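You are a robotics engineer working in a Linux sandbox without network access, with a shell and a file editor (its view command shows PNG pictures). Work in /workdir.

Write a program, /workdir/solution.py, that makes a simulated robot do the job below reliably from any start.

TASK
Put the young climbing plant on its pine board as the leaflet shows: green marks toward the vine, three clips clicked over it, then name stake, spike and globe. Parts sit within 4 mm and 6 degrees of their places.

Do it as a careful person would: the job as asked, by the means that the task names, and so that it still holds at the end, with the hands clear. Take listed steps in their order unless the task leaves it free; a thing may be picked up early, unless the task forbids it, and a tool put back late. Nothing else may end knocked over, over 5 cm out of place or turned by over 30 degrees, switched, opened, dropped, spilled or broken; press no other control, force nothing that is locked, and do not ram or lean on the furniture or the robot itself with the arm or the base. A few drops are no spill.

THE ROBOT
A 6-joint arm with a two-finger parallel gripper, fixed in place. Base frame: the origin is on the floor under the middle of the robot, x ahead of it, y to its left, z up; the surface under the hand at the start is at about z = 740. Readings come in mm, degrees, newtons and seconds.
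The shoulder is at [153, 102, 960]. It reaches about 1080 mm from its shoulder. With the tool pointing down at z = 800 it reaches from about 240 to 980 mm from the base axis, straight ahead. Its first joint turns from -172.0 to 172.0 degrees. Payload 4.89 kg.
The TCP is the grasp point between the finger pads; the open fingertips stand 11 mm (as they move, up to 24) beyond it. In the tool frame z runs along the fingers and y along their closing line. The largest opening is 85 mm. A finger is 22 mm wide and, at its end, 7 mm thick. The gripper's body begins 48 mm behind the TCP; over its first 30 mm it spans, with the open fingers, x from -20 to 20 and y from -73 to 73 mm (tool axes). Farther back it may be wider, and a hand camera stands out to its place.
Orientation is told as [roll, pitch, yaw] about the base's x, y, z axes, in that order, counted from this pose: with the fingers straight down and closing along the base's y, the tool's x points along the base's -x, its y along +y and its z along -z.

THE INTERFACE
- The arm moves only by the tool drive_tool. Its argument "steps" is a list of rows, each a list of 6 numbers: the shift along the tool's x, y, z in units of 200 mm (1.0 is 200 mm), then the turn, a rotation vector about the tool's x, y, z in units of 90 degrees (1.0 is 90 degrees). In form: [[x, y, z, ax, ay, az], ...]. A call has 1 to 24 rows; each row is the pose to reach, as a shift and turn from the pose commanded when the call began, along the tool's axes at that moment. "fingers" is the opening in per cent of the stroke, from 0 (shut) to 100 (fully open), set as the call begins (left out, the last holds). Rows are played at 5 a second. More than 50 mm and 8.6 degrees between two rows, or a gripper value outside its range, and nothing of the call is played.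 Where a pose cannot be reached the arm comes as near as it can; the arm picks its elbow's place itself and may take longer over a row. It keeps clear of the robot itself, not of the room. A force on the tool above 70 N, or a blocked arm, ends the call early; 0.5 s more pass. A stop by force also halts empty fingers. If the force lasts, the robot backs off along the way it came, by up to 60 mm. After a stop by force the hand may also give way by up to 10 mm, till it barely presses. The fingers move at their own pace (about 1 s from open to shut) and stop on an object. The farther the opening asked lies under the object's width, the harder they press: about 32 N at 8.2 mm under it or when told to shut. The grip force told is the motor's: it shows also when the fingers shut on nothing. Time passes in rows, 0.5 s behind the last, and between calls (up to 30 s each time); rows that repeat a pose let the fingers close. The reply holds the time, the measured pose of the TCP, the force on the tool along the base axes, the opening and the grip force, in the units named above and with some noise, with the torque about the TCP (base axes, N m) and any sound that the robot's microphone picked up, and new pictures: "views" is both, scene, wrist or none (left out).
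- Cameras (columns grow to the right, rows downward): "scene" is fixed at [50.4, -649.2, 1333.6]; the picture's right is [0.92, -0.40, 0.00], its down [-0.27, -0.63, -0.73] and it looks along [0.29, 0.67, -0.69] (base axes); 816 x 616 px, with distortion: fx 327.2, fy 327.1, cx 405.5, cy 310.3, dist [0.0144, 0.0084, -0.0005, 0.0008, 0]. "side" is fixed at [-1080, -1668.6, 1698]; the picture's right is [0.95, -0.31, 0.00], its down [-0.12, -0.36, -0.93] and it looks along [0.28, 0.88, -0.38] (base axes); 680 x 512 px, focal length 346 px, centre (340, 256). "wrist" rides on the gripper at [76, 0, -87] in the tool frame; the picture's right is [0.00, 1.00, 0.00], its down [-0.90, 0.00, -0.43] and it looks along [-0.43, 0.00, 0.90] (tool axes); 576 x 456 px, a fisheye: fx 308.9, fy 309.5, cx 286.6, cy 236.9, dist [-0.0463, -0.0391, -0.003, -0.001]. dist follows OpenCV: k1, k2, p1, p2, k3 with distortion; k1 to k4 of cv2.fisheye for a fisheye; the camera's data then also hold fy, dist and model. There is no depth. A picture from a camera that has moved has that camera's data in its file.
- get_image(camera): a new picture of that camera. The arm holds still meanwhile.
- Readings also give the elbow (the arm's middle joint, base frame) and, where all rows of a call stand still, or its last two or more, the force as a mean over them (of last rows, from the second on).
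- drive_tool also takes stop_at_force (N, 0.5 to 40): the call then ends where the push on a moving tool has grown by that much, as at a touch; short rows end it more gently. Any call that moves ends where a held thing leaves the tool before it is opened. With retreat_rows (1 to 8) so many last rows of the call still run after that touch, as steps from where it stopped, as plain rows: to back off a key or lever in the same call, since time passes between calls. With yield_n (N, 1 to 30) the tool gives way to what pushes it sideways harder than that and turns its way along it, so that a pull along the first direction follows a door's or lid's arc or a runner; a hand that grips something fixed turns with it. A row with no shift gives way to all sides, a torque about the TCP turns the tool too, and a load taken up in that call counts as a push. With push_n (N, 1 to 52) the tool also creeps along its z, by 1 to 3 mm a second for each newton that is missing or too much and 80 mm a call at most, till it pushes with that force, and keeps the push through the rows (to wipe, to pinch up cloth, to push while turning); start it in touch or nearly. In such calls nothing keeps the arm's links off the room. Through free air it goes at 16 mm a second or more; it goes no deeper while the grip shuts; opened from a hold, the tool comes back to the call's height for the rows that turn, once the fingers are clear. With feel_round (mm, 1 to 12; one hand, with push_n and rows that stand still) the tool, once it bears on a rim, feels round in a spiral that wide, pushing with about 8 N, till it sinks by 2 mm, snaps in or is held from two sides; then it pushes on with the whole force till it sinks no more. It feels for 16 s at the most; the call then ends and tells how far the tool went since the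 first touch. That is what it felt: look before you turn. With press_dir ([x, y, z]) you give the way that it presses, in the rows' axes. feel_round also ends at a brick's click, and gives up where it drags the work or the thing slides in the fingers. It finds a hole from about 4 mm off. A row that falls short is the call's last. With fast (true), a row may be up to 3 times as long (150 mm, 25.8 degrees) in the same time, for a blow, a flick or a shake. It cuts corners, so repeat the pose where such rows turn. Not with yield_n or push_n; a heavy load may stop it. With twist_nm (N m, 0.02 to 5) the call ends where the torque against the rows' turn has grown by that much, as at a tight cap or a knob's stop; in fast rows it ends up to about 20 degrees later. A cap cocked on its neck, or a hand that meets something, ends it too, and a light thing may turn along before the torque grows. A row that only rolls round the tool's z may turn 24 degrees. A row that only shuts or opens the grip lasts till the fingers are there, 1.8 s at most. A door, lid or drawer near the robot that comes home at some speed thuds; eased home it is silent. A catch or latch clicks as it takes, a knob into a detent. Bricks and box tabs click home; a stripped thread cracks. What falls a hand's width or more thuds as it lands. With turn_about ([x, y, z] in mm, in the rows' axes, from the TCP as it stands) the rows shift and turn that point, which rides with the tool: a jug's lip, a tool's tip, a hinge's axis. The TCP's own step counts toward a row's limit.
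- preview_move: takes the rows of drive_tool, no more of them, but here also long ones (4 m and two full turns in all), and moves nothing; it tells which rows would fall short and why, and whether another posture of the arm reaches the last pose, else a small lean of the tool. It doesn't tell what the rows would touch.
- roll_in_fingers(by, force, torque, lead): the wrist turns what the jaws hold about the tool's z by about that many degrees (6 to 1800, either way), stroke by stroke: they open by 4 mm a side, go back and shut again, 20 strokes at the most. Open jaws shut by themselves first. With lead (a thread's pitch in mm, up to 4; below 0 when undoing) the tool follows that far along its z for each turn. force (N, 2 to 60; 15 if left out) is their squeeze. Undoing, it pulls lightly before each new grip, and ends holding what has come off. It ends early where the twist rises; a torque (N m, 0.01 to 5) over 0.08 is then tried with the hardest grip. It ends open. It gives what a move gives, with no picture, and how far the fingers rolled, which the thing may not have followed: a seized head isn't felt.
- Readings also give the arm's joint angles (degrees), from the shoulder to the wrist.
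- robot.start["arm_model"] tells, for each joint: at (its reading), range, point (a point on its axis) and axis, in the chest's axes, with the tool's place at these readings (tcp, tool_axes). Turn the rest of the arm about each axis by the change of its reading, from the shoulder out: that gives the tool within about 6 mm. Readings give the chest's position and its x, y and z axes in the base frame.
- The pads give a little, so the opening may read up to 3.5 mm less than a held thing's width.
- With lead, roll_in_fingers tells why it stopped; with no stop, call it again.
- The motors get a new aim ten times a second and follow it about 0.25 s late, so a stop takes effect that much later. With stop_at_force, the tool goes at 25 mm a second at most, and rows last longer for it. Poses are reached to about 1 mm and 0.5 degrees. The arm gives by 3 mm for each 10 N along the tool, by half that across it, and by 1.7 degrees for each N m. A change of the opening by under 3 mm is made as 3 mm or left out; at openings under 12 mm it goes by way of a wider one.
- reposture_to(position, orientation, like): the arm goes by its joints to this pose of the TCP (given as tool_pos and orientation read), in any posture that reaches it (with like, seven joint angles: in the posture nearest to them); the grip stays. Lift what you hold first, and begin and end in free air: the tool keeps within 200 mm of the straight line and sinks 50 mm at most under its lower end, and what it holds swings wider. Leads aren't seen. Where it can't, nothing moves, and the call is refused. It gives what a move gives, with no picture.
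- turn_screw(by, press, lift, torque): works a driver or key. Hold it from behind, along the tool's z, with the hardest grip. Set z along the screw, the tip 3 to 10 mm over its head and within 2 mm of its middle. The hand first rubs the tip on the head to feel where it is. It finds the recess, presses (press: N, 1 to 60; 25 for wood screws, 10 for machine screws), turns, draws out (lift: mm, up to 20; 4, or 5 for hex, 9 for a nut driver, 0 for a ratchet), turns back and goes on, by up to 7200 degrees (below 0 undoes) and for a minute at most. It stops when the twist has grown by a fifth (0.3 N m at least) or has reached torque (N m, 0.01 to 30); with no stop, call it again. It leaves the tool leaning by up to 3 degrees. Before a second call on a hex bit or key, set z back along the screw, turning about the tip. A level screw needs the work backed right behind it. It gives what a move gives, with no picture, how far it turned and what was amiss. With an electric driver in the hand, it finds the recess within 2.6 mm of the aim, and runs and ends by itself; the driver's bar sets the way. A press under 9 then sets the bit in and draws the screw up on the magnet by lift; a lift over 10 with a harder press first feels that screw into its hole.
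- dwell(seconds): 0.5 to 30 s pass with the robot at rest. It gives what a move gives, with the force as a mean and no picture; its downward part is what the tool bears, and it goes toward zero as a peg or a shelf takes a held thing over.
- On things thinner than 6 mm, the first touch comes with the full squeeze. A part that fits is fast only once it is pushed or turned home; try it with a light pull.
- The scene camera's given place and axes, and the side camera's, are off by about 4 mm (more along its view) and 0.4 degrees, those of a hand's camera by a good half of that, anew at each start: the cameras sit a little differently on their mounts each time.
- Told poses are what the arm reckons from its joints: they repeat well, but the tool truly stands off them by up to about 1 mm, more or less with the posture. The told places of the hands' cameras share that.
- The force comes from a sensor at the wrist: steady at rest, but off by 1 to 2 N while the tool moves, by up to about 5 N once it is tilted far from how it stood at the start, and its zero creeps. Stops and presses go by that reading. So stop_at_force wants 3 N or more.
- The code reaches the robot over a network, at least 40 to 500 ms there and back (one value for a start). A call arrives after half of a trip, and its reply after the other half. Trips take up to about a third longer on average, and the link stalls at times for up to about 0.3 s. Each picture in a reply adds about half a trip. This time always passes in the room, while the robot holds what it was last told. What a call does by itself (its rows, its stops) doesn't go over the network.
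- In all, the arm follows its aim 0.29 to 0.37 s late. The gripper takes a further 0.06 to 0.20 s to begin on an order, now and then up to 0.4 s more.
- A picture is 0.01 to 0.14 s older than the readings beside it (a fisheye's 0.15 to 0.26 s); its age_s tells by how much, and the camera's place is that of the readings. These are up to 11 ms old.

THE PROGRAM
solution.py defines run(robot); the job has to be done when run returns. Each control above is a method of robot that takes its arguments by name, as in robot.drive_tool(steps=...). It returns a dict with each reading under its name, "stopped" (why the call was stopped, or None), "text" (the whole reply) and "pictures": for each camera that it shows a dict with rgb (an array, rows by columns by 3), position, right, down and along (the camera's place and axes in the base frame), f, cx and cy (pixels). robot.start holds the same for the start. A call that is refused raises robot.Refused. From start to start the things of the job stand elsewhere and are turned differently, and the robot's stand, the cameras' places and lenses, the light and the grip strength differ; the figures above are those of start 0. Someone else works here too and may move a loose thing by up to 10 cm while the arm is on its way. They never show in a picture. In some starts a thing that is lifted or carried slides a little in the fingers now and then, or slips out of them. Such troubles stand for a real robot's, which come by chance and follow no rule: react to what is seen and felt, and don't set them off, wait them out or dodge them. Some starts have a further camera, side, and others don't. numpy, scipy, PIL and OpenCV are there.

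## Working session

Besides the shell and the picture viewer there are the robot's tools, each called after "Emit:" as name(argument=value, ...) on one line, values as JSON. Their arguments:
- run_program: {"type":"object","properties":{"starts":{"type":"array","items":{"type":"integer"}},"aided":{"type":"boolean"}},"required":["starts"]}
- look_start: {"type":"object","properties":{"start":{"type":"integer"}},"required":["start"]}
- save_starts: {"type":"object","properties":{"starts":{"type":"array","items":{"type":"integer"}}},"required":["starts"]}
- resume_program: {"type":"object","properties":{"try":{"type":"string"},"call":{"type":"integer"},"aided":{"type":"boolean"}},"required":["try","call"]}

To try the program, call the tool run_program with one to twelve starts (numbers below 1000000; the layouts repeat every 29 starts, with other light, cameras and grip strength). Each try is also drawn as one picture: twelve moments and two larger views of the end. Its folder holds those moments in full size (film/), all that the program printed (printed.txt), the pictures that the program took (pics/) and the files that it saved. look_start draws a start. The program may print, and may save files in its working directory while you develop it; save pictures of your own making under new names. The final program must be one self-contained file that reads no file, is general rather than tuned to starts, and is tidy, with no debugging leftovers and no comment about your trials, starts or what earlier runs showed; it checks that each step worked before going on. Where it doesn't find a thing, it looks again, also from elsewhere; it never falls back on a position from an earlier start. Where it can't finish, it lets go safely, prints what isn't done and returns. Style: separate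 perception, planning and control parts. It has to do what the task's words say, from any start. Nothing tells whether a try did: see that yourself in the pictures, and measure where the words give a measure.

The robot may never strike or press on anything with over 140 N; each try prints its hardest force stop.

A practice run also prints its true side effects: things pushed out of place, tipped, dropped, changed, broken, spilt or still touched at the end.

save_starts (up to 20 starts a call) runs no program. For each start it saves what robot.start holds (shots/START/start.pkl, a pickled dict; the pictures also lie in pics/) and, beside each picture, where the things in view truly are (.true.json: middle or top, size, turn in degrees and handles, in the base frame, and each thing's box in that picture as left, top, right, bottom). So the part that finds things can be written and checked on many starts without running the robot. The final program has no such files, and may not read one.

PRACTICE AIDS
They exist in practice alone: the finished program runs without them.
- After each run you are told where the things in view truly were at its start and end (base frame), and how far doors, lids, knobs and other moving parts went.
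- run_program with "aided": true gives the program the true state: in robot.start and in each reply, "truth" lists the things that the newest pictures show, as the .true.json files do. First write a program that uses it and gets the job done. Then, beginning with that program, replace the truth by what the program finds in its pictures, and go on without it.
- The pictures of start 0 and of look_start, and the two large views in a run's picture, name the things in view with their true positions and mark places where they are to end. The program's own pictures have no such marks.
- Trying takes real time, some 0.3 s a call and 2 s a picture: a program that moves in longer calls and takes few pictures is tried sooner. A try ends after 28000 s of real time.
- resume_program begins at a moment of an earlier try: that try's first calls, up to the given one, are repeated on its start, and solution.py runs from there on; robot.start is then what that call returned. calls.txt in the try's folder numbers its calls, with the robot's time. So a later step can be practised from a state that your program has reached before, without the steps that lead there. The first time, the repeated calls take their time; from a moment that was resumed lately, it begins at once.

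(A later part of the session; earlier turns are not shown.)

```bash
cd /workdir; ls; wc -l src/*; ls dev
```

```text
dev
pics
runs
shots
solution.py
src
start0
v
   200 src/10_geometry.py
   137 src/20_parts.py
   290 src/30_vision.py
   137 src/35_search.py
   167 src/37_scene.py
   163 src/40_arm.py
   196 src/45_world.py
   327 src/50_plans.py
    88 src/60_control.py
   222 src/70_handling.py
   194 src/90_job.py
  2121 total
base.py
cal1.py
cam0.py
carve.py
carved.npz
col.py
devlib.py
e1.py
e10.py
e11.py
e12.py
e13.py
e14.py
e15.py
e16.py
e17.py
e18.py
e19.py
e2.py
e20.py
e21.py
e3.py
e4.py
e5.py
e6.py
e7.py
e8.py
e9.py
fake.py
fake2.py
full.py
g3.py
jumps.py
lg.sh
lib.py
log.py
ls.py
ls2.py
m.py
meas.py
meas2.py
meas3.py
meas4.py
mk.sh
mklog.py
mount0.npy
mounts.pkl
pairs.pkl
pinch.py
pinch2.py
pinch3.py
pp.py
t1.py
t10.py
t11.py
t12.py
t13.py
t14.py
t15.py
t16.py
t17.py
t2.py
t20.py
t21.py
t22.py
t23.py
t24.py
t25.py
t26.py
t27.py
t28.py
t29.py
t3.py
t30.py
t31.py
t32.py
t33.py
t34.py
t35.py
t4.py
t5.py
t6.py
t7.py
t8.py
t9.py
vt.py
```

```bash
cd /workdir; cat src/00* 2>/dev/null; cat src/10_geometry* src/20_parts*
```

```text
import copy
import functools
import itertools
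import math

import cv2
import numpy as np
from scipy.spatial import ConvexHull, cKDTree
from scipy.spatial.transform import Rotation

# ======================================================================================
# Geometry (millimetres and degrees throughout)
# ======================================================================================

X, Y, Z = np.eye(3)
TOOL_DOWN = np.diag([-1.0, 1.0, -1.0])


def unit(v):
    v = np.asarray(v, float)
    return v / np.linalg.norm(v, axis=-1, keepdims=True)


def wrap(angle):
    return (angle + 180.0) % 360.0 - 180.0


def heading(yaw):
    return np.array([math.cos(math.radians(yaw)), math.sin(math.radians(yaw)), 0.0])


def bearing(v):
    return math.degrees(math.atan2(v[1], v[0]))


def flat(v):
    return float(math.hypot(v[0], v[1]))


def rot_x(angle):
    c, s = math.cos(math.radians(angle)), math.sin(math.radians(angle))
    return np.array([[1, 0, 0], [0, c, -s], [0, s, c]])


def rot_y(angle):
    c, s = math.cos(math.radians(angle)), math.sin(math.radians(angle))
    return np.array([[c, 0, s], [0, 1, 0], [-s, 0, c]])


def rot_z(angle):
    c, s = math.cos(math.radians(angle)), math.sin(math.radians(angle))
    return np.array([[c, -s, 0], [s, c, 0], [0, 0, 1]])


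def rot_vec(vector):
    return cv2.Rodrigues(np.radians(np.asarray(vector, float)))[0]


def vec_of(rotation):
    return Rotation.from_matrix(rotation).as_rotvec(degrees=True)


def tool_axes(yaw, lean=0.0, roll=0.0):
    """Fingers pointing down, leaned forward along yaw, then rolled about themselves."""
    return rot_z(yaw) @ rot_y(-lean) @ TOOL_DOWN @ rot_z(roll)


class Pose:
    """A rigid frame: origin p, axes as the columns of R."""

    def __init__(self, p=(0, 0, 0), R=None):
        self.p = np.array(p, float)
        self.R = np.eye(3) if R is None else np.array(R, float)

    @staticmethod
    def upright(x, y, z, yaw=0.0):
        return Pose((x, y, z), rot_z(yaw))

    def __matmul__(self, other):
        return Pose(self.p + self.R @ other.p, self.R @ other.R)

    def __call__(self, points):
        return np.asarray(points, float) @ self.R.T + self.p

    def local(self, points):
        return (np.asarray(points, float) - self.p) @ self.R

    def inverse(self):
        return Pose(-self.R.T @ self.p, self.R.T)

    def shifted(self, by):
        return Pose(self.p + by, self.R)

    def backed(self, distance):
        """Drawn back along the frame's own z."""
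        return self.shifted(-distance * self.R[:, 2])

    def nudged(self, six):
        """Shifted along and turned about the frame's own axes."""
        return self @ Pose(six[:3], rot_vec(six[3:]))

    def toward(self, other, share):
        turn = vec_of(self.R.T @ other.R)
        return Pose(self.p + share * (other.p - self.p), self.R @ rot_vec(share * turn))

    def gap_to(self, other):
        cosine = (np.trace(self.R.T @ other.R) - 1) / 2
        return float(np.linalg.norm(other.p - self.p)), math.degrees(math.acos(np.clip(cosine, -1, 1)))

    @property
    def yaw(self):
        return bearing(self.R[:, 0])

    @property
    def tilt(self):
        return math.degrees(math.acos(np.clip(self.R[2, 2], -1, 1)))


def spaced(corners, step):
    """Points along a polyline, at most `step` apart."""
    corners = np.asarray(corners, float)
    runs = [np.linspace(a, b, max(1, math.ceil(np.linalg.norm(b - a) / step)), endpoint=False)
            for a, b in zip(corners, corners[1:])]
    return np.vstack(runs + [corners[-1:]])


def box_points(low, high, step):
    axes = [np.linspace(a, b, math.ceil((b - a) / step) + 1) for a, b in zip(low, high)]
    return np.stack(np.meshgrid(*axes), axis=-1).reshape(-1, 3)


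def ring_points(radius, z, count, centre=(0, 0)):
    turn = np.linspace(0, 2 * np.pi, count, endpoint=False)
    return np.column_stack([centre[0] + radius * np.cos(turn), centre[1] + radius * np.sin(turn), np.full(count, float(z))])


def extruded(outline, low, high, axis=2):
    """The corners of a convex outline drawn out along an axis."""
    return np.vstack([np.insert(np.array(outline, float), axis, level, axis=1) for level in (low, high)])


def turned(profile, count=24):
    """The corners of a convex body of revolution about z, from (radius, z) pairs."""
    return np.vstack([ring_points(radius, z, count) for radius, z in profile])


def rod(a, b, radius):
    """The corners of a round rod."""
    along = unit(np.subtract(b, a))
    side = unit(np.cross(along, Y if abs(along[1]) < 0.8 else X))
    ring = ring_points(radius, 0, 10) @ np.array([side, np.cross(along, side), along])
    return np.vstack([ring + a, ring + b])


def skin(pieces, step):
    """Points about `step` apart on the faces of convex pieces."""
    points = []
    for piece in pieces:
        for a, b, c in piece[ConvexHull(piece).simplices]:
            count = math.ceil(1.5 * max(np.linalg.norm(a - b), np.linalg.norm(a - c), np.linalg.norm(b - c)) / step)
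            u, v = np.triu_indices(count + 1)
            points.append(a + np.outer(u, b - a) / count + np.outer(count - v, c - a) / count)
    points = np.vstack(list(pieces) + points)
    return points[np.unique(np.round(points / step), axis=0, return_index=True)[1]]


class Blob:
    """An obstacle: points that each stand for a small ball, grouped in cells for speed."""

    CELL = 30.0

    def __init__(self, points, radius):
        self.points = np.asarray(points, float)
        self.radius = np.broadcast_to(np.asarray(radius, float), len(self.points))
        self.centre = (self.points.min(axis=0) + self.points.max(axis=0)) / 2
        self.reach = np.linalg.norm(self.points - self.centre, axis=1).max() + self.radius.max()
        self.cell = np.unique(np.round(self.points / self.CELL), axis=0, return_inverse=True)[1].ravel()
        members = [self.cell == cell for cell in range(self.cell.max() + 1)]
        self.hubs = np.array([self.points[member].mean(axis=0) for member in members])
        spans = np.linalg.norm(self.points - self.hubs[self.cell], axis=1) + self.radius
        self.spans = np.array([spans[member].max() for member in members])
        self.tree, self.frame = cKDTree(self.points), Pose()

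    def placed(self, pose):
        other = copy.copy(self)
        other.points, other.centre, other.hubs = pose(self.points), pose(self.centre), pose(self.hubs)
        other.frame = pose @ self.frame
        return other

    def joined(self, other):
        return Blob(np.vstack([self.points, other.points]), np.r_[self.radius, other.radius])

    def distance(self, points):
        gap, index = self.tree.query(self.frame.local(points))
        return gap - self.radius[index]

    def least(self, distance, limit):
        """The least value of a distance function on this obstacle, or `limit` where that is lower."""
        near = (distance(self.hubs) - self.spans < limit)[self.cell]
        return min(limit, (distance(self.points[near]) - self.radius[near]).min()) if near.any() else limit


# ======================================================================================
# The kit: shapes of its parts, and where each belongs
# ======================================================================================
# Mat: origin in the middle of its top, x away from the robot; it carries wooden holders.
# Pot: origin under its middle, x from the round hole toward the board's slot.
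# Board: origin at its tip, z toward its top, green marks on the -x face.
# Plant: origin under the root plug, the vine on the +x side.
# Clip: origin in its middle, the tab on the -x side, the arms toward +x.
# Stake, spike, globe: origin at the tip, z up; the stake's plate faces -x.

MAT_TOP, MAT_THICK, MAT_HALF = 749.0, 9.0, (160.0, 420.0)
POT_RIM, POT_RADIUS, SOIL = 125.0, 77.0, 109.0
NOTCHES = (145.0, 215.0, 285.0)
BOARD_IN_POT = Pose((30, 0, 30))
PLANT_IN_POT = Pose((-16, 0, 62))
STAKE_IN_POT = Pose((-30, 47.2, 75))
SPIKE_IN_POT = Pose((-28.6, -47.2, 55))
GLOBE_IN_SPIKE = Pose((0, 0, 40))
STAKE_IN_HOLDER = Pose((-91, -350, 4))
CLIP_HOME = -13.0
CLIPS = ("clip 1", "clip 2", "clip 3")
ROUND = ("spike", "globe")
PARTS = ("pot", "board", "plant") + CLIPS + ("stake",) + ROUND

VINE = [(10, 0, 50), (24.5, 0, 70), (35, 0, 84), (36.3, 0, 104), (36.3, 0, 200), (36, 0, 285)]
STALKS = [[(30, 0, 80), (31, 10, 91), (33, 22, 104), (34, 34, 114), (36, 48, 125)],
          [(36, 0, 218), (36, 10, 226), (35, 21, 235), (33, 32, 240), (33, 44, 244)],
          [(36, 0, 285), (34, 6, 297), (32, 13, 305), (31, 21, 312)],
          [(30, 0, 80), (31, -10, 91), (32, -20, 101), (36, -30, 109), (41, -41, 116)],
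          [(36, 0, 148), (35, -10, 158), (34, -21, 170), (33, -32, 179), (34, -49, 190)],
          [(36, 0, 285), (35, -8, 291), (34, -18, 299), (33, -27, 304), (32, -40, 308)]]
# Each leaf: base, tip, reach of its upper half, reach of its lower half, bow of its midrib.
LEAVES = [[(36, 48, 127), (19, 120, 78), (-3, 16, 22), (-25.5, -14, -17), (2, 0, 3)],
          [(33, 44, 244), (19, 127, 181), (-6, 20, 25), (-31.5, -16, -17.5), (2, 0, 6)],
          [(30.5, 21.5, 312.5), (22, 67.5, 335), (-1, -6.5, 13.5), (-15, 3.5, -11.5), (0, -4.5, 0)],
          [(41, -40, 117.5), (36, -109, 79), (-2, -14.5, 22.5), (-25, 7, -15), (2, -1, 5)],
          [(34.5, -49.5, 191), (23, -128, 140), (-6, -13, 26), (-31, 15, -22), (2.5, 0, 5)],
          [(32, -40, 308), (20, -117, 260), (-2, -14.5, 26.5), (-28, 15.5, -18), (0, 0, 4.5)]]


def kind_of(name):
    return name.split()[0]


def leaf_lines(leaf, count=11):
    """The midrib and the two edges of a leaf."""
    base, tip, upper, lower, bow = np.array(leaf, float)
    s = np.linspace(0, 1, count)[:, None]
    width = np.abs(np.sin(np.pi * s ** 0.8)) ** 0.9
    midrib = base + s * (tip - base) + 4 * s * (1 - s) * bow
    return midrib, midrib + width * upper, midrib + width * lower


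def leaf_points(leaf):
    midrib, upper, lower = leaf_lines(leaf, 19)
    return np.vstack([spaced(rib, 6.0) for rib in zip(upper, midrib, lower)])


def board_pieces():
    levels = [(0, 7), (16, 15)]
    for notch in NOTCHES:
        levels += [(notch - 8.75, 15), (notch - 8.75, 13), (notch + 8.75, 13), (notch + 8.75, 15)]
    levels += [(400, 15)]
    pieces = []
    for low, high in zip(levels, levels[1:]):
        if high[0] > low[0]:
            cuts = spaced([low, high], 32.0)
            pieces += [extruded([(-u, a), (u, a), (v, b), (-v, b)], -6, 6, 0) for (a, u), (b, v) in zip(cuts, cuts[1:])]
    return pieces


def clip_pieces():
    half = [[(-7, 6), (-7, 12), (-2.5, 16.6), (-0.5, 16.6), (-0.5, 9.3), (-3.5, 6)],
            [(-0.5, 9.3), (-0.5, 16.6), (6.3, 16.6), (6.3, 9.3)],
            [(6.3, 13.3), (6.3, 16.6), (21, 16.6), (21, 13.3)]]
    outlines = [[(-21, -6), (-21, 6), (-3.5, 6), (-3.5, -6)]] + half + [np.array(outline) * (1, -1) for outline in half]
    return [extruded(outline, -7, 7) for outline in outlines]


def leaf_pieces(leaf):
    midrib, upper, lower = leaf_lines(leaf, 7)
    return [np.vstack([midrib, edge, midrib + (0.3, 0, 0.3)]) for edge in (upper, lower)]


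def pot_walls():
    profile = [(75, 0, SOIL), (76, 0, SOIL), (72.5, 0, POT_RIM - 2), (72.5, 0, POT_RIM), (POT_RADIUS, 0, POT_RIM)]
    ribs = [np.array(profile) @ rot_z(yaw).T for yaw in range(0, 361, 15)]
    return [turned([(60, 0), (72, SOIL)])] + [np.vstack(pair) for pair in zip(ribs, ribs[1:])]


def patch(x, y, half_x, half_y, z, height=0.05):
    """A flat rectangle, such as the mouth of a slot, or a block."""
    return extruded([(x + u * half_x, y + v * half_y) for u in (-1, 1) for v in (-1, 1)], z, z + height)


def disc(x, y, radius, z):
    return turned([(radius, z), (radius, z + 0.05)], 24 + int(radius) // 2) + (x, y, 0)


def coloured(colour, pieces):
    return [(colour, piece) for piece in pieces]


PLUG = turned([(20, 0), (25.8, 51)], 36)
BALL = turned([(24 * math.sin(a), 72 - 24 * math.cos(a)) for a in np.radians(np.arange(7.5, 180, 15))])
MARKS = [extruded([(u * 12, notch + v * 5.75) for u in (-1, 1) for v in (-1, 1)], -6.05, -6, 0)
         for notch in NOTCHES]
HOLES = [patch(30.1, 0, 6.7, 15.7, SOIL), disc(-16.1, 0, 26.5, SOIL),
         patch(-30, 47.2, 3.75, 7.75, SOIL), disc(-28.6, -47.2, 12.65, SOIL)]
HOLDERS = [patch(-110, 90, 24, 6, 0, 12), patch(-110, 330, 24, 6, 0, 12), patch(-91, -350, 12, 17, 0, 22),
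           turned([(31.5, 0), (31.5, 20)]) + (31, 251, 0), turned([(17, 0), (17, 34)]) + (40, -190, 0),
           turned([(14.5, 0), (14.5, 30)]) + (40, -291, 0)]
PIECES = {
    "holders": coloured("wood", HOLDERS),
    "open pads": coloured("dark", [patch(0, side * 43.6, 11, 0.72, -24.9, 37) for side in (-1, 1)]),
    "mat": [("grey", patch(0, 0, *MAT_HALF, -0.05))],
    "pot": coloured("hole", HOLES) + [("soil", disc(0, 0, 73.5, SOIL))] + coloured("wall", pot_walls()),
    "board": coloured("pale", board_pieces()) + coloured("green", MARKS),
    "plant": ([("dark", PLUG)] + coloured("green", [rod(a, b, 2.8) for a, b in zip(VINE, VINE[1:])])
              + coloured("leaf", [piece for leaf in LEAVES for piece in leaf_pieces(leaf)])),
    "clip": coloured("green", clip_pieces()),
    "stake": coloured("pale", [extruded([(-2, 0), (2, 0), (6, 5), (6, 60), (-6, 60), (-6, 5)], -1, 1, 0),
                               extruded([(-23, 60), (23, 60), (23, 88), (-23, 88)], -1, 1, 0)]),
    "spike": coloured("clay", [turned([(4, 0), (11.2, 54)]), turned([(14.8, 54), (14.8, 78)])]),
    "globe": coloured("blue", [turned([(4.5, 0), (6.3, 3), (6.5, 50)]), BALL]),
}

BLOBS = {name: Blob(skin([piece for _, piece in PIECES[name]], 4.5), 0.5) for name in ("clip", "stake", "spike", "globe")}
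BLOBS["board"] = Blob(skin(board_pieces(), 7.0), 1.0)
BLOBS["pot"] = (Blob(skin([turned([(60, 0), (72, SOIL)])], 11.0), 1.0)
                .joined(Blob(turned([(74, POT_RIM - 9), (75, POT_RIM - 2)], 80), 2.0)))
BLOBS["plant"] = (Blob(skin([PLUG], 7.0), 0.5).joined(Blob(spaced(VINE, 4.0), 3.2))
                  .joined(Blob(np.vstack([spaced(stalk, 4.0) for stalk in STALKS]), 2.0))
                  .joined(Blob(np.vstack([leaf_points(leaf) for leaf in LEAVES]), 0.0)))
HOLDER_BLOBS = [Blob(skin([holder], 6.0), 1.0) for holder in HOLDERS]
```

```bash
cd /workdir; cat src/30_vision* src/35_search*
```

```text
# ======================================================================================
# Perception: pictures, colours and the fitting of shapes
# ======================================================================================

def ramp(value, zero, one):
    return np.clip((value - zero) / (one - zero), 0, 1)


# How well a shade fits a material, from its logarithmic brightness, warmth and greenness beside the grey mat's.
MATERIALS = {
    "green": lambda light, warm, green: ramp(green, 0.05, 0.17),
    "blue": lambda light, warm, green: ramp(warm, -0.07, -0.2),
    "clay": lambda light, warm, green: ramp(0.35 * warm - green, 0.0, 0.3),
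    "red": lambda light, warm, green: ramp(0.1 * warm - green, 0.0, 0.13),
    "plastic": lambda light, warm, green: ramp(green - 0.3 * np.maximum(warm, 0), 0.04, 0.14),
    "grey": lambda light, warm, green: ramp(np.hypot(warm, 2 * green), 0.22, 0.08),
    "wood": lambda light, warm, green: ramp(warm, 0.12, 0.3) * ramp(green, 0.2, 0.1),
    "pale": lambda light, warm, green: ramp(light, -0.15, 0.3) * ramp(warm, 0.3, 0.1) * ramp(green, 0.15, 0.05),
    "dark": lambda light, warm, green: ramp(light, -0.35, -0.7) * ramp(warm, 0.5, 0.25) * ramp(green, 0.15, 0.05),
    "hole": lambda light, warm, green: ramp(light, -0.8, -1.5),
    "soil": lambda light, warm, green: np.maximum(ramp(light, -0.25, -0.65), ramp(warm, 0.3, 0.5)),
}
SEE_THROUGH = ("hole", "soil")


class Lens:
    """What the hand camera has learnt about itself: how it sits on its mount, and its colour cast."""

    GRIP = Pose((0, 31, 112))

    def __init__(self):
        self.mount = Pose()
        self.cast = np.zeros(3, np.float32)

    def centre_on_pads(self, views):
        """Shifts the mount so that the open finger pads are seen where they are."""
        errors = []
        for view in map(copy.copy, views):
            view.screens = []
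            pads = fit_shape(SHAPES["open pads"], [view], view.tool, (4, 4, 4, 0.01, 0.01, 0.01), slack=4.0)
            if pads.share > 0.5:
                errors.append((pads.pose.p - view.tool.p) @ view.pose.R)
        if errors:
            self.mount = self.mount @ Pose(-np.median(errors, axis=0))


class View:
    """A picture of the hand camera, and where it was taken."""

    FIELD = 56.0

    def __init__(self, picture, lens, tool, opening):
        left, _, right = np.linalg.svd(np.column_stack([picture[axis] for axis in ("right", "down", "along")]))
        self.told = Pose(picture["position"], left @ right)
        self.lens, self.tool, self.opening = lens, tool, opening
        self.screens = [(Hand.at(opening).shape, tool)]
        self.focal = np.array([picture["f"], picture["fy"]])
        self.centre = np.array([picture["cx"], picture["cy"]])
        self.dist = np.r_[np.array(picture["dist"])[::-1], 1.0]
        self.rgb = cv2.GaussianBlur(np.array(picture["rgb"], np.float32), (0, 0), 0.6)
        height, width = self.rgb.shape[:2]
        self.level = float(np.median(np.log(self.rgb[height // 10:height * 6 // 10:3, width // 6:-width // 6:3].mean(axis=2) + 14)))
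        self._open = None

    @property
    def pose(self):
        return self.told @ self.lens.mount

    def pixels(self, local):
        """Where points, given in the camera's frame, appear in the picture."""
        off = np.hypot(local[..., 0], local[..., 1]) + 1e-9
        angle = np.minimum(np.arctan2(off, local[..., 2]), 1.15)
        return local[..., :2] * (angle * np.polyval(self.dist, angle * angle) / off)[..., None] * self.focal + self.centre

    def project(self, points):
        return self.pixels(self.pose.local(points))

    def covers(self, pixels, border=4.0):
        angle = math.radians(self.FIELD)
        radius = self.focal[0] * angle * np.polyval(self.dist, angle * angle)
        size = np.array(self.rgb.shape[1::-1]) - 1
        return (np.all((pixels > border) & (pixels < size - border), axis=-1)
                & (np.linalg.norm(pixels - self.centre, axis=-1) < radius - border))

    @property
    def open_area(self):
        """A mask of the pixels that show the room, and not the hand or what it holds."""
        if self._open is None:
            rows, columns = np.indices(self.rgb.shape[:2])
            mask = self.covers(np.dstack([columns, rows])).astype(np.uint8)
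            for shape, place in self.screens:
                for corners in shape.corners:
                    cv2.fillConvexPoly(mask, cv2.convexHull(self.project(place(corners)).astype(np.int32)), 0)
            self._open = cv2.erode(mask, np.ones((7, 7), np.uint8)).astype(np.float32)
        return self._open

    @staticmethod
    def read(image, pixels):
        pixels = pixels.astype(np.float32)
        return cv2.remap(image, pixels[..., 0], pixels[..., 1], cv2.INTER_LINEAR)

    def shade(self, rgb):
        red, green, blue = np.moveaxis(np.log(rgb + 14) - self.lens.cast, -1, 0)
        return (red + green + blue) / 3 - self.level, red - blue, green - (red + blue) / 2

    def edges(self, pixels, normals, materials, creases, reach):
        """For each expected edge point: offsets along its normal at which the picture has an edge, and their merit."""
        steps = np.arange(-reach - 2, reach + 2.1, 0.5)
        line = pixels[:, None] + steps[:, None] * normals[:, None]
        side = normals[:, None, ::-1] * (1, -1)
        profile = sum(self.read(self.rgb, line + k * side) for k in (-1, 0, 1)) / 3
        slope = np.linalg.norm(profile[:, 2:] - profile[:, :-2], axis=2)
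        before, here, after = slope[:, 2:-4], slope[:, 3:-3], slope[:, 4:-2]
        offsets = steps[4:-4] + 0.25 * np.clip((after - before) / np.maximum(2 * here - before - after, 1e-6), -1, 1)
        contrast = here / (profile[:, 4:-4].mean(axis=2) + 40)
        merit = ((here >= before) & (here > after)) * ramp(contrast, 0.02, 0.1)
        shades = self.shade(profile)
        for material in set(materials):
            rows = materials == material
            likeness = MATERIALS[material](*(shade[rows] for shade in shades))
            inside, outside = likeness[:, :-8], likeness[:, 8:]
            if material == "pale":
                fitting = 0.5 * ramp(shades[2][rows, :-8], 0.15, 0.05) * (1 + ramp(inside - outside, -0.1, 0.1))
            else:
                fitting = np.sqrt(inside) * (0.15 + 0.85 * ramp(inside - outside, -0.05, 0.3))
            merit[rows] *= np.where(creases[rows, None], 0.5 * np.sqrt(inside * outside), fitting)
        best = np.argsort(-merit, axis=1)[:, :6]
        return np.take_along_axis(offsets, best, 1), np.take_along_axis(merit, best, 1)


class Shape:
    """Convex pieces of known materials, whose edges can be looked for in pictures."""

    def __init__(self, pieces):
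        planes, edges, self.first = [], [], []
        for index, (_, corners) in enumerate(pieces):
            hull = ConvexHull(corners)
            self.first.append(sum(map(len, planes)))
            planes.append(hull.equations[np.unique(hull.equations.round(4), axis=0, return_index=True)[1]])
            for face, others in enumerate(hull.neighbors):
                for k, other in enumerate(others):
                    normals = hull.equations[[face, other], :3]
                    if other > face and normals[0] @ normals[1] < 0.9999:
                        edges.append(np.r_[corners[np.delete(hull.simplices[face], k)].ravel(), normals.ravel(), index])
        edges = np.array(edges)
        self.planes = np.vstack(planes)
        self.ends, self.normals = edges[:, :6].reshape(-1, 2, 3), edges[:, 6:12].reshape(-1, 2, 3)
        self.owner = edges[:, 12].astype(int)
        self.materials = np.array([material for material, _ in pieces])
        self.solid = ~np.isin(self.materials, SEE_THROUGH)
        self.corners = [corners for _, corners in pieces]
        corners = np.vstack(self.corners)
        self.centre = (corners.min(axis=0) + corners.max(axis=0)) / 2
        self.reach = np.linalg.norm(corners - self.centre, axis=1).max()

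    def lead(self, eye, points):
        """For each point and piece: how far before the point its line of sight enters the piece, or -inf."""
        far = np.linalg.norm(points - eye, axis=1, keepdims=True)
        rate = (((points - eye) / far) @ self.planes[:, :3].T).astype(np.float32) + np.float32(1e-9)
        meet = -(self.planes[:, :3] @ eye + self.planes[:, 3]).astype(np.float32) / rate
        enter = np.maximum.reduceat(np.where(rate < 0, meet, 0), self.first, axis=1)
        leave = np.minimum.reduceat(np.where(rate > 0, meet, np.inf), self.first, axis=1)
        return np.where(enter < leave, far - enter, -np.inf)

    def hides(self, eye, points, slack=1.5):
        hidden = np.zeros(len(points), bool)
        rays = unit(points - eye)
        passing = np.linalg.norm(np.cross(rays, self.centre - eye), axis=1) < self.reach
        if passing.any():
            hidden[passing] = (self.lead(eye, points[passing])[:, self.solid] > slack).any(axis=1)
        return hidden

    def outline(self, eye, step):
        """Points on the edges seen from the eye, their outward directions, materials, and which are mere creases."""
        facing = np.einsum("ijk,ik->ij", self.normals, unit(eye - self.ends.mean(axis=1)))
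        rim = facing[:, 0] * facing[:, 1] < 0
        sharp = np.sum(self.normals[:, 0] * self.normals[:, 1], axis=1) < 0.5
        crease = (facing.min(axis=1) > 0.25) & sharp & np.isin(self.materials[self.owner], ("green", "clay"))
        chosen = np.flatnonzero((rim | crease) & np.isin(self.materials[self.owner], list(MATERIALS)))
        lengths = np.linalg.norm(self.ends[chosen, 1] - self.ends[chosen, 0], axis=1)
        stations = np.cumsum(lengths)
        marks = np.arange(step / 2, stations[-1], step)
        index = np.searchsorted(stations, marks)
        share = np.clip((stations[index] - marks) / lengths[index], 0.1, 0.9)[:, None]
        edge = chosen[index]
        run = self.ends[edge, 1] - self.ends[edge, 0]
        points = self.ends[edge, 0] + share * run
        across = np.cross(unit(run), unit(points - eye))
        sidelong = np.linalg.norm(across, axis=1) > 0.3
        outward = unit(across) * np.sign(np.sum(across * self.normals[edge].sum(axis=1), axis=1) + 1e-9)[:, None]
        materials, crease = self.materials[self.owner[edge]], crease[edge]
        lead = self.lead(eye, points + 0.35 * outward)
        alike = (lead > -np.inf) & (self.materials == materials[:, None])
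        shown = np.where(crease, ~(lead[:, self.solid] > 1.5).any(axis=1), ~(alike | (lead > 2.0) & self.solid).any(axis=1))
        for face in (0, 1):
            beside = points[crease] + 0.3 * self.normals[edge[crease], face] - 0.3 * self.normals[edge[crease], 1 - face]
            shown[crease] &= ~self.hides(eye, beside, 0.0)
        shown &= sidelong
        return points[shown], outward[shown], materials[shown], crease[shown]


SHAPES = {name: Shape(pieces) for name, pieces in PIECES.items()}


class Sighting:
    """A fitted pose, the share of its expected edges that were found, and how many were in view."""

    def __init__(self, pose, shares, counts):
        self.pose, self.shares, self.counts = pose, np.array(shares), np.array(counts)
        self.count = int(self.counts.sum())
        self.share = float(self.shares @ self.counts / max(self.count, 1))


class Matches:
    """The edges of a shape that one view should show, and the edges that it does show near them."""

    def __init__(self, view, shape, pose, screens, reach):
        eye = view.pose.p
        scale = np.linalg.norm(eye - pose(shape.centre)) / view.focal[0]
        points, outward, materials, creases = shape.outline(pose.local(eye), max(2.5 * scale, shape.reach / 45))
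        world, outward = pose(points), outward @ pose.R.T
        pixels = view.project(world)
        shown = view.covers(pixels)
        for screen, place in view.screens + screens:
            for side in (-1.2, 1.2):
                shown[shown] = ~screen.hides(place.local(eye), place.local(world[shown] + side * scale * outward[shown]), 3.0)
        self.view, self.points, self.pixels = view, points[shown], pixels[shown]
        self.count = len(self.points)
        if self.count:
            along = np.cross(unit(world - eye), outward)[shown]
            tangents = unit(view.project(world[shown] + 0.1 * along) - self.pixels)[:, ::-1] * (1, -1)
            sense = np.sum(tangents * (view.project(world[shown] + 0.1 * outward[shown]) - self.pixels), axis=1)
            self.normals = tangents * np.sign(sense)[:, None]
            self.materials, self.creases = materials[shown], creases[shown]
            self.offsets, self.merits = view.edges(self.pixels, self.normals, self.materials, self.creases, reach)

    def shifts(self, pose, camera):
        """How far the edge points move along their normals with the shape and the camera placed so."""
        return np.sum((self.view.pixels(camera.local(pose(self.points))) - self.pixels) * self.normals, axis=1)

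    def pull(self, shifts, spread):
        """The gap from each edge point to the edges near it, and the trust in that gap."""
        gaps = self.offsets - shifts[:, None]
        weights = self.merits * np.exp(-0.5 * (gaps / spread) ** 2)
        total = weights.sum(axis=1)
        return np.sum(weights * gaps, axis=1) / (total + 1e-9), total / (total + 0.25)

    def share(self):
        found = ((np.abs(self.offsets) < 1.2) * ramp(self.merits, 0.05, 0.3)).max(axis=1)
        return float(np.average(found, weights=np.where(self.creases, 0.2, 1.0)))


def fit_shape(shape, views, guess, freedom, screens=(), slack=4.0, frame=None, calibrate=False):
    """Moves a shape from its guessed pose till its edges lie on those in the views.

    `freedom` tells how far it may stray along and about the axes of `frame`, `slack` how far off its edges may be.
    """
    frame = frame or guess
    held = frame.inverse() @ guess
    lens = views[0].lens
    prior = np.r_[freedom, (0.1, 0.1, 0.2, 0.3, 0.3, 0.3)] if calibrate else np.array(freedom, float)
    state, mount = np.zeros(len(prior)), lens.mount

    def placed(values):
        return frame.nudged(values[:6]) @ held, (mount @ lens.GRIP).nudged(values[6:]) @ lens.GRIP.inverse() if calibrate else mount

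    def spread_in(view, size):
        return float(np.clip(size * view.focal[0] / np.linalg.norm(view.pose.p - guess(shape.centre)), 0.7, 14.0))

    for size in [slack * 0.45 ** k for k in range(6) if slack * 0.45 ** k > 0.6] + [min(slack, 0.35), 0.0]:
        pose, lens.mount = placed(state)
        matches = [Matches(view, shape, pose, list(screens), math.ceil(2.2 * spread_in(view, size))) for view in views]
        seen = [match for match in matches if match.count]
        if not seen or not size:
            break
        nudged = [placed(state + 0.05 * axis) for axis in np.eye(len(prior))]
        rates = [np.column_stack([match.shifts(p, match.view.told @ m) for p, m in nudged]) / 0.05 for match in seen]
        step = np.zeros(len(prior))
        for narrowing in np.geomspace(1.0, 0.5, 8):
            normal, right = np.diag(prior ** -2.0), -(state + step) / prior ** 2
            for match, rate in zip(seen, rates):
                spread = spread_in(match.view, size * narrowing)
                gaps, trust = match.pull(rate @ step, spread)
                weights = trust * min(1.0, 80 / match.count) / (0.5 * spread + 0.2) ** 2
                normal, right = normal + (rate.T * weights) @ rate, right + (rate.T * weights) @ gaps
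            step += np.linalg.solve(normal, right)
        state += step
    return Sighting(pose, [match.share() if match.count else 0.0 for match in matches], [match.count for match in matches])


# ======================================================================================
# Perception: searching the bench
# ======================================================================================

def mirrored(points):
    return np.vstack([points, np.multiply(points, (1, -1, 1))])


def along_board(levels, side):
    return mirrored([(-6, side, level) for level in levels])


# Clues to a part: a material, points of the part that should show it, and points that should not.
PLAIN_STRETCHES = (10, 25, 70, 115, 180, 250, 320, 370, 393)
SPIKE_CORE = [(0, 0, z) for z in (12, 26, 40, 58, 66, 74)]
CLUES = {
    "pot": [("soil", ring_points(62, SOIL, 12), ring_points(92, SOIL, 12)),
            ("hole", np.vstack([ring_points(17, SOIL, 6, (-16, 0)), mirrored([(30, 10, SOIL), (30, 3, SOIL)]),
                                ring_points(6, SOIL, 3, (-28.6, -47.2)), [(-30, 47.2, SOIL)]]),
             mirrored([(-54, 12, SOIL), (50, 12, SOIL), (30, 36, SOIL), (0, 45, SOIL)]))],
    "board": [("plastic", along_board(NOTCHES, 6), along_board(np.add.outer(NOTCHES, (-15, 15)).ravel(), 6)),
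              ("pale", along_board(PLAIN_STRETCHES, 5), along_board(PLAIN_STRETCHES, 24)),
              ("pale", along_board((8, 392), 3), along_board((-12, 412), 3))],
    "plant": [("dark", ring_points(16, 50, 6, (-4, 0)), ring_points(38, 50, 8)),
              ("green", [(36, 0, z) for z in (110, 150, 190)] + [leaf_lines(leaf)[0][4] for leaf in LEAVES],
               mirrored([(36, 18, 130), (36, 20, 200), (-10, 0, 50)]))],
    "clip": [("plastic", mirrored([(-18, 3, 7), (-12, 3, 7), (-6, 3, 7), (-3, 11, 7), (3, 13, 7), (11, 15, 7), (18, 15, 7)]),
              mirrored([(8, 3, 7), (17, 6, 7), (-16, 14, 7), (-28, 2, 7), (28, 14, 7), (8, 24, 7)]))],
    "stake": [("pale", mirrored([(0, 19, 84), (0, 19, 64), (0, 8, 84), (0, 2, 50), (0, 2, 30), (0, 2, 10)]),
               mirrored([(0, 30, 74), (0, 12, 95), (0, 16, 52), (0, 13, 30), (0, 12, 8), (0, 2, -7)]))],
    "spike": [("clay", np.vstack([ring_points(12, 78, 8), SPIKE_CORE[:3]]), ring_points(24, 70, 8)),
              ("hole", ring_points(3, 78, 3), ring_points(12.5, 78, 8))],
    "lying spike": [(material, SPIKE_CORE + [(0, 9, 66), (0, -9, 66)],
                     mirrored([(0, 14, 12), (0, 19, 40), (0, 23, 66), (0, 5, 87)])) for material in ("clay", "red")],
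    "globe": [("blue", np.vstack([ring_points(17, 72, 8), [(0, 0, 72), (0, 0, 15), (0, 0, 35)]]), ring_points(33, 72, 8))],
}
# The ways a part can rest on the bench: its pose, the steps of heading worth trying, and its clues.
RESTS = {
    "pot": [(Pose(), 7.5, CLUES["pot"])],
    "board": [(Pose((-200, 0, 18), rot_y(90)), 2.0, CLUES["board"])],
    "plant": [(Pose(), 6.0, CLUES["plant"])],
    "clip": [(Pose((0, 0, 7)), 7.5, CLUES["clip"])],
    "stake": [(Pose((-44, 0, 1), rot_y(90)), 6.0, CLUES["stake"])],
    "spike": [(Pose(), 360, CLUES["spike"]), (Pose((-39, 0, 4), rot_y(79)), 7.5, CLUES["lying spike"])],
    "globe": [(Pose(), 360, CLUES["globe"]), (Pose((-48, 0, 5), rot_y(75)), 7.5, CLUES["globe"])],
}


def ground(spots):
    """The bench's height under points given in the mat's frame, eased over the mat's edge."""
    return -MAT_THICK * ramp((np.abs(spots[..., :2]) - MAT_HALF).max(axis=-1), -6, 14)


class Chart:
    """A patch of the bench seen from above, pieced together from several views."""

    def __init__(self, views, frame, middle, half, step, stepped=True):
        self.views, self.frame, self.step = views, frame, step
        axes = [np.arange(m - h, m + h + step / 2, step) for m, h in zip(middle, half)]
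        self.spots = np.stack(np.meshgrid(*axes, [0.0], indexing="ij"), axis=-1)[:, :, 0]
        if stepped:
            self.spots[..., 2] = ground(self.spots)
        self._shades = {}

    def layer(self, rule, height):
        """The mean of a rule over the views at a height above the bench, and where there was any view."""
        if height not in self._shades:
            points, self._shades[height] = self.frame(self.spots + height * Z).astype(np.float32), []
            for view in self.views:
                local = view.pose.local(points)
                pixels = view.pixels(local)
                weight = (view.read(view.open_area, pixels) > 0.9) * (300 / np.linalg.norm(local, axis=-1)) ** 3
                self._shades[height].append((view.shade(view.read(view.rgb, pixels)), weight.astype(np.float32)))
        total = sum(weight for _, weight in self._shades[height])
        return sum(rule(*shade) * weight for shade, weight in self._shades[height]) / (total + 1e-6), total > 0

    def shifted(self, layer, by):
        """For each spot, the layer's value at a given offset from it."""
        move = np.array([[1, 0, -round(by[1] / self.step)], [0, 1, -round(by[0] / self.step)]], np.float32)
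        return cv2.warpAffine(layer, move, layer.shape[::-1], flags=cv2.INTER_NEAREST)

    def guesses(self, kind, count):
        """The likeliest poses of a part for each way it can rest, with their scores, best first."""
        layers, options = {}, []
        for rest, turn, clues in RESTS[kind]:
            best = np.full(self.spots.shape[:2], -np.inf, np.float32)
            yaws = np.zeros_like(best)
            for yaw in np.arange(0, 360, turn):
                score = np.zeros_like(best)
                for material, inside, outside in clues:
                    for points, sign in ((inside, 1), (outside, -1)):
                        for point in rest(points) @ rot_z(yaw).T:
                            key = material, 6 * round(max(point[2], 0) / 6)
                            if key not in layers:
                                layers[key] = self.layer(MATERIALS[material], key[1])[0].astype(np.float32)
                            score += self.shifted(layers[key], point) * (sign / len(points) / len(clues))
                yaws[score > best] = yaw
                best = np.maximum(best, score)
            for _ in range(count):
                index = np.unravel_index(np.argmax(best), best.shape)
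                spot = self.spots[index]
                options.append((float(best[index]), self.frame @ Pose.upright(*spot, yaws[index]) @ rest))
                best[np.linalg.norm(self.spots - spot, axis=-1) < 16] = -np.inf
        return sorted(options, key=lambda option: -option[0])


def find_mat(views):
    """The pose of the grey mat on the wooden bench, x away from the robot, and how much of its rim shows."""
    chart = Chart(views, Pose((0, 0, MAT_TOP)), (450, 0), (800, 1200), 8.0, stepped=False)
    warmth, seen = chart.layer(lambda light, warm, green: warm, 0)
    warmth, seen = warmth.astype(np.float32), seen.astype(np.float32)
    corners = np.array([(1, 1), (-1, 1), (-1, -1), (1, -1), (1, 1)]) * MAT_HALF
    rim = spaced(corners, 45.0)[:-1]
    outward = np.sign(rim) * (np.abs(rim) >= np.subtract(MAT_HALF, 1))
    best = (-math.inf, None)
    for yaw in np.arange(0, 180, 1.5):
        turn, score = rot_z(yaw)[:2, :2], 0.0
        for inner, outer in zip((rim - 16 * outward) @ turn.T, (rim + 12 * outward) @ turn.T):
            step = np.clip(chart.shifted(warmth, outer) - chart.shifted(warmth, inner), -0.2, 0.2)
            score = score + step * chart.shifted(seen, inner) * chart.shifted(seen, outer) / (0.2 * len(rim))
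        index = np.unravel_index(np.argmax(score), score.shape)
        if score[index] > best[0]:
            centre = chart.frame(chart.spots[index])
            best = float(score[index]), Pose.upright(*centre, yaw if heading(yaw) @ centre > 0 else yaw - 180)
    return best[1], best[0]


def colour_cast(views, mat):
    """The tint that the camera gives to the grey mat."""
    points, shades = mat(box_points((-140, -400, 0), (140, 400, 0), 20.0))[None], []
    for view in views:
        pixels = view.project(points)
        shades.append(np.log(view.read(view.rgb, pixels)[view.read(view.open_area, pixels) > 0.9] + 14))
    shades = np.vstack(shades)
    return np.median(shades - shades.mean(axis=1, keepdims=True), axis=0)
```

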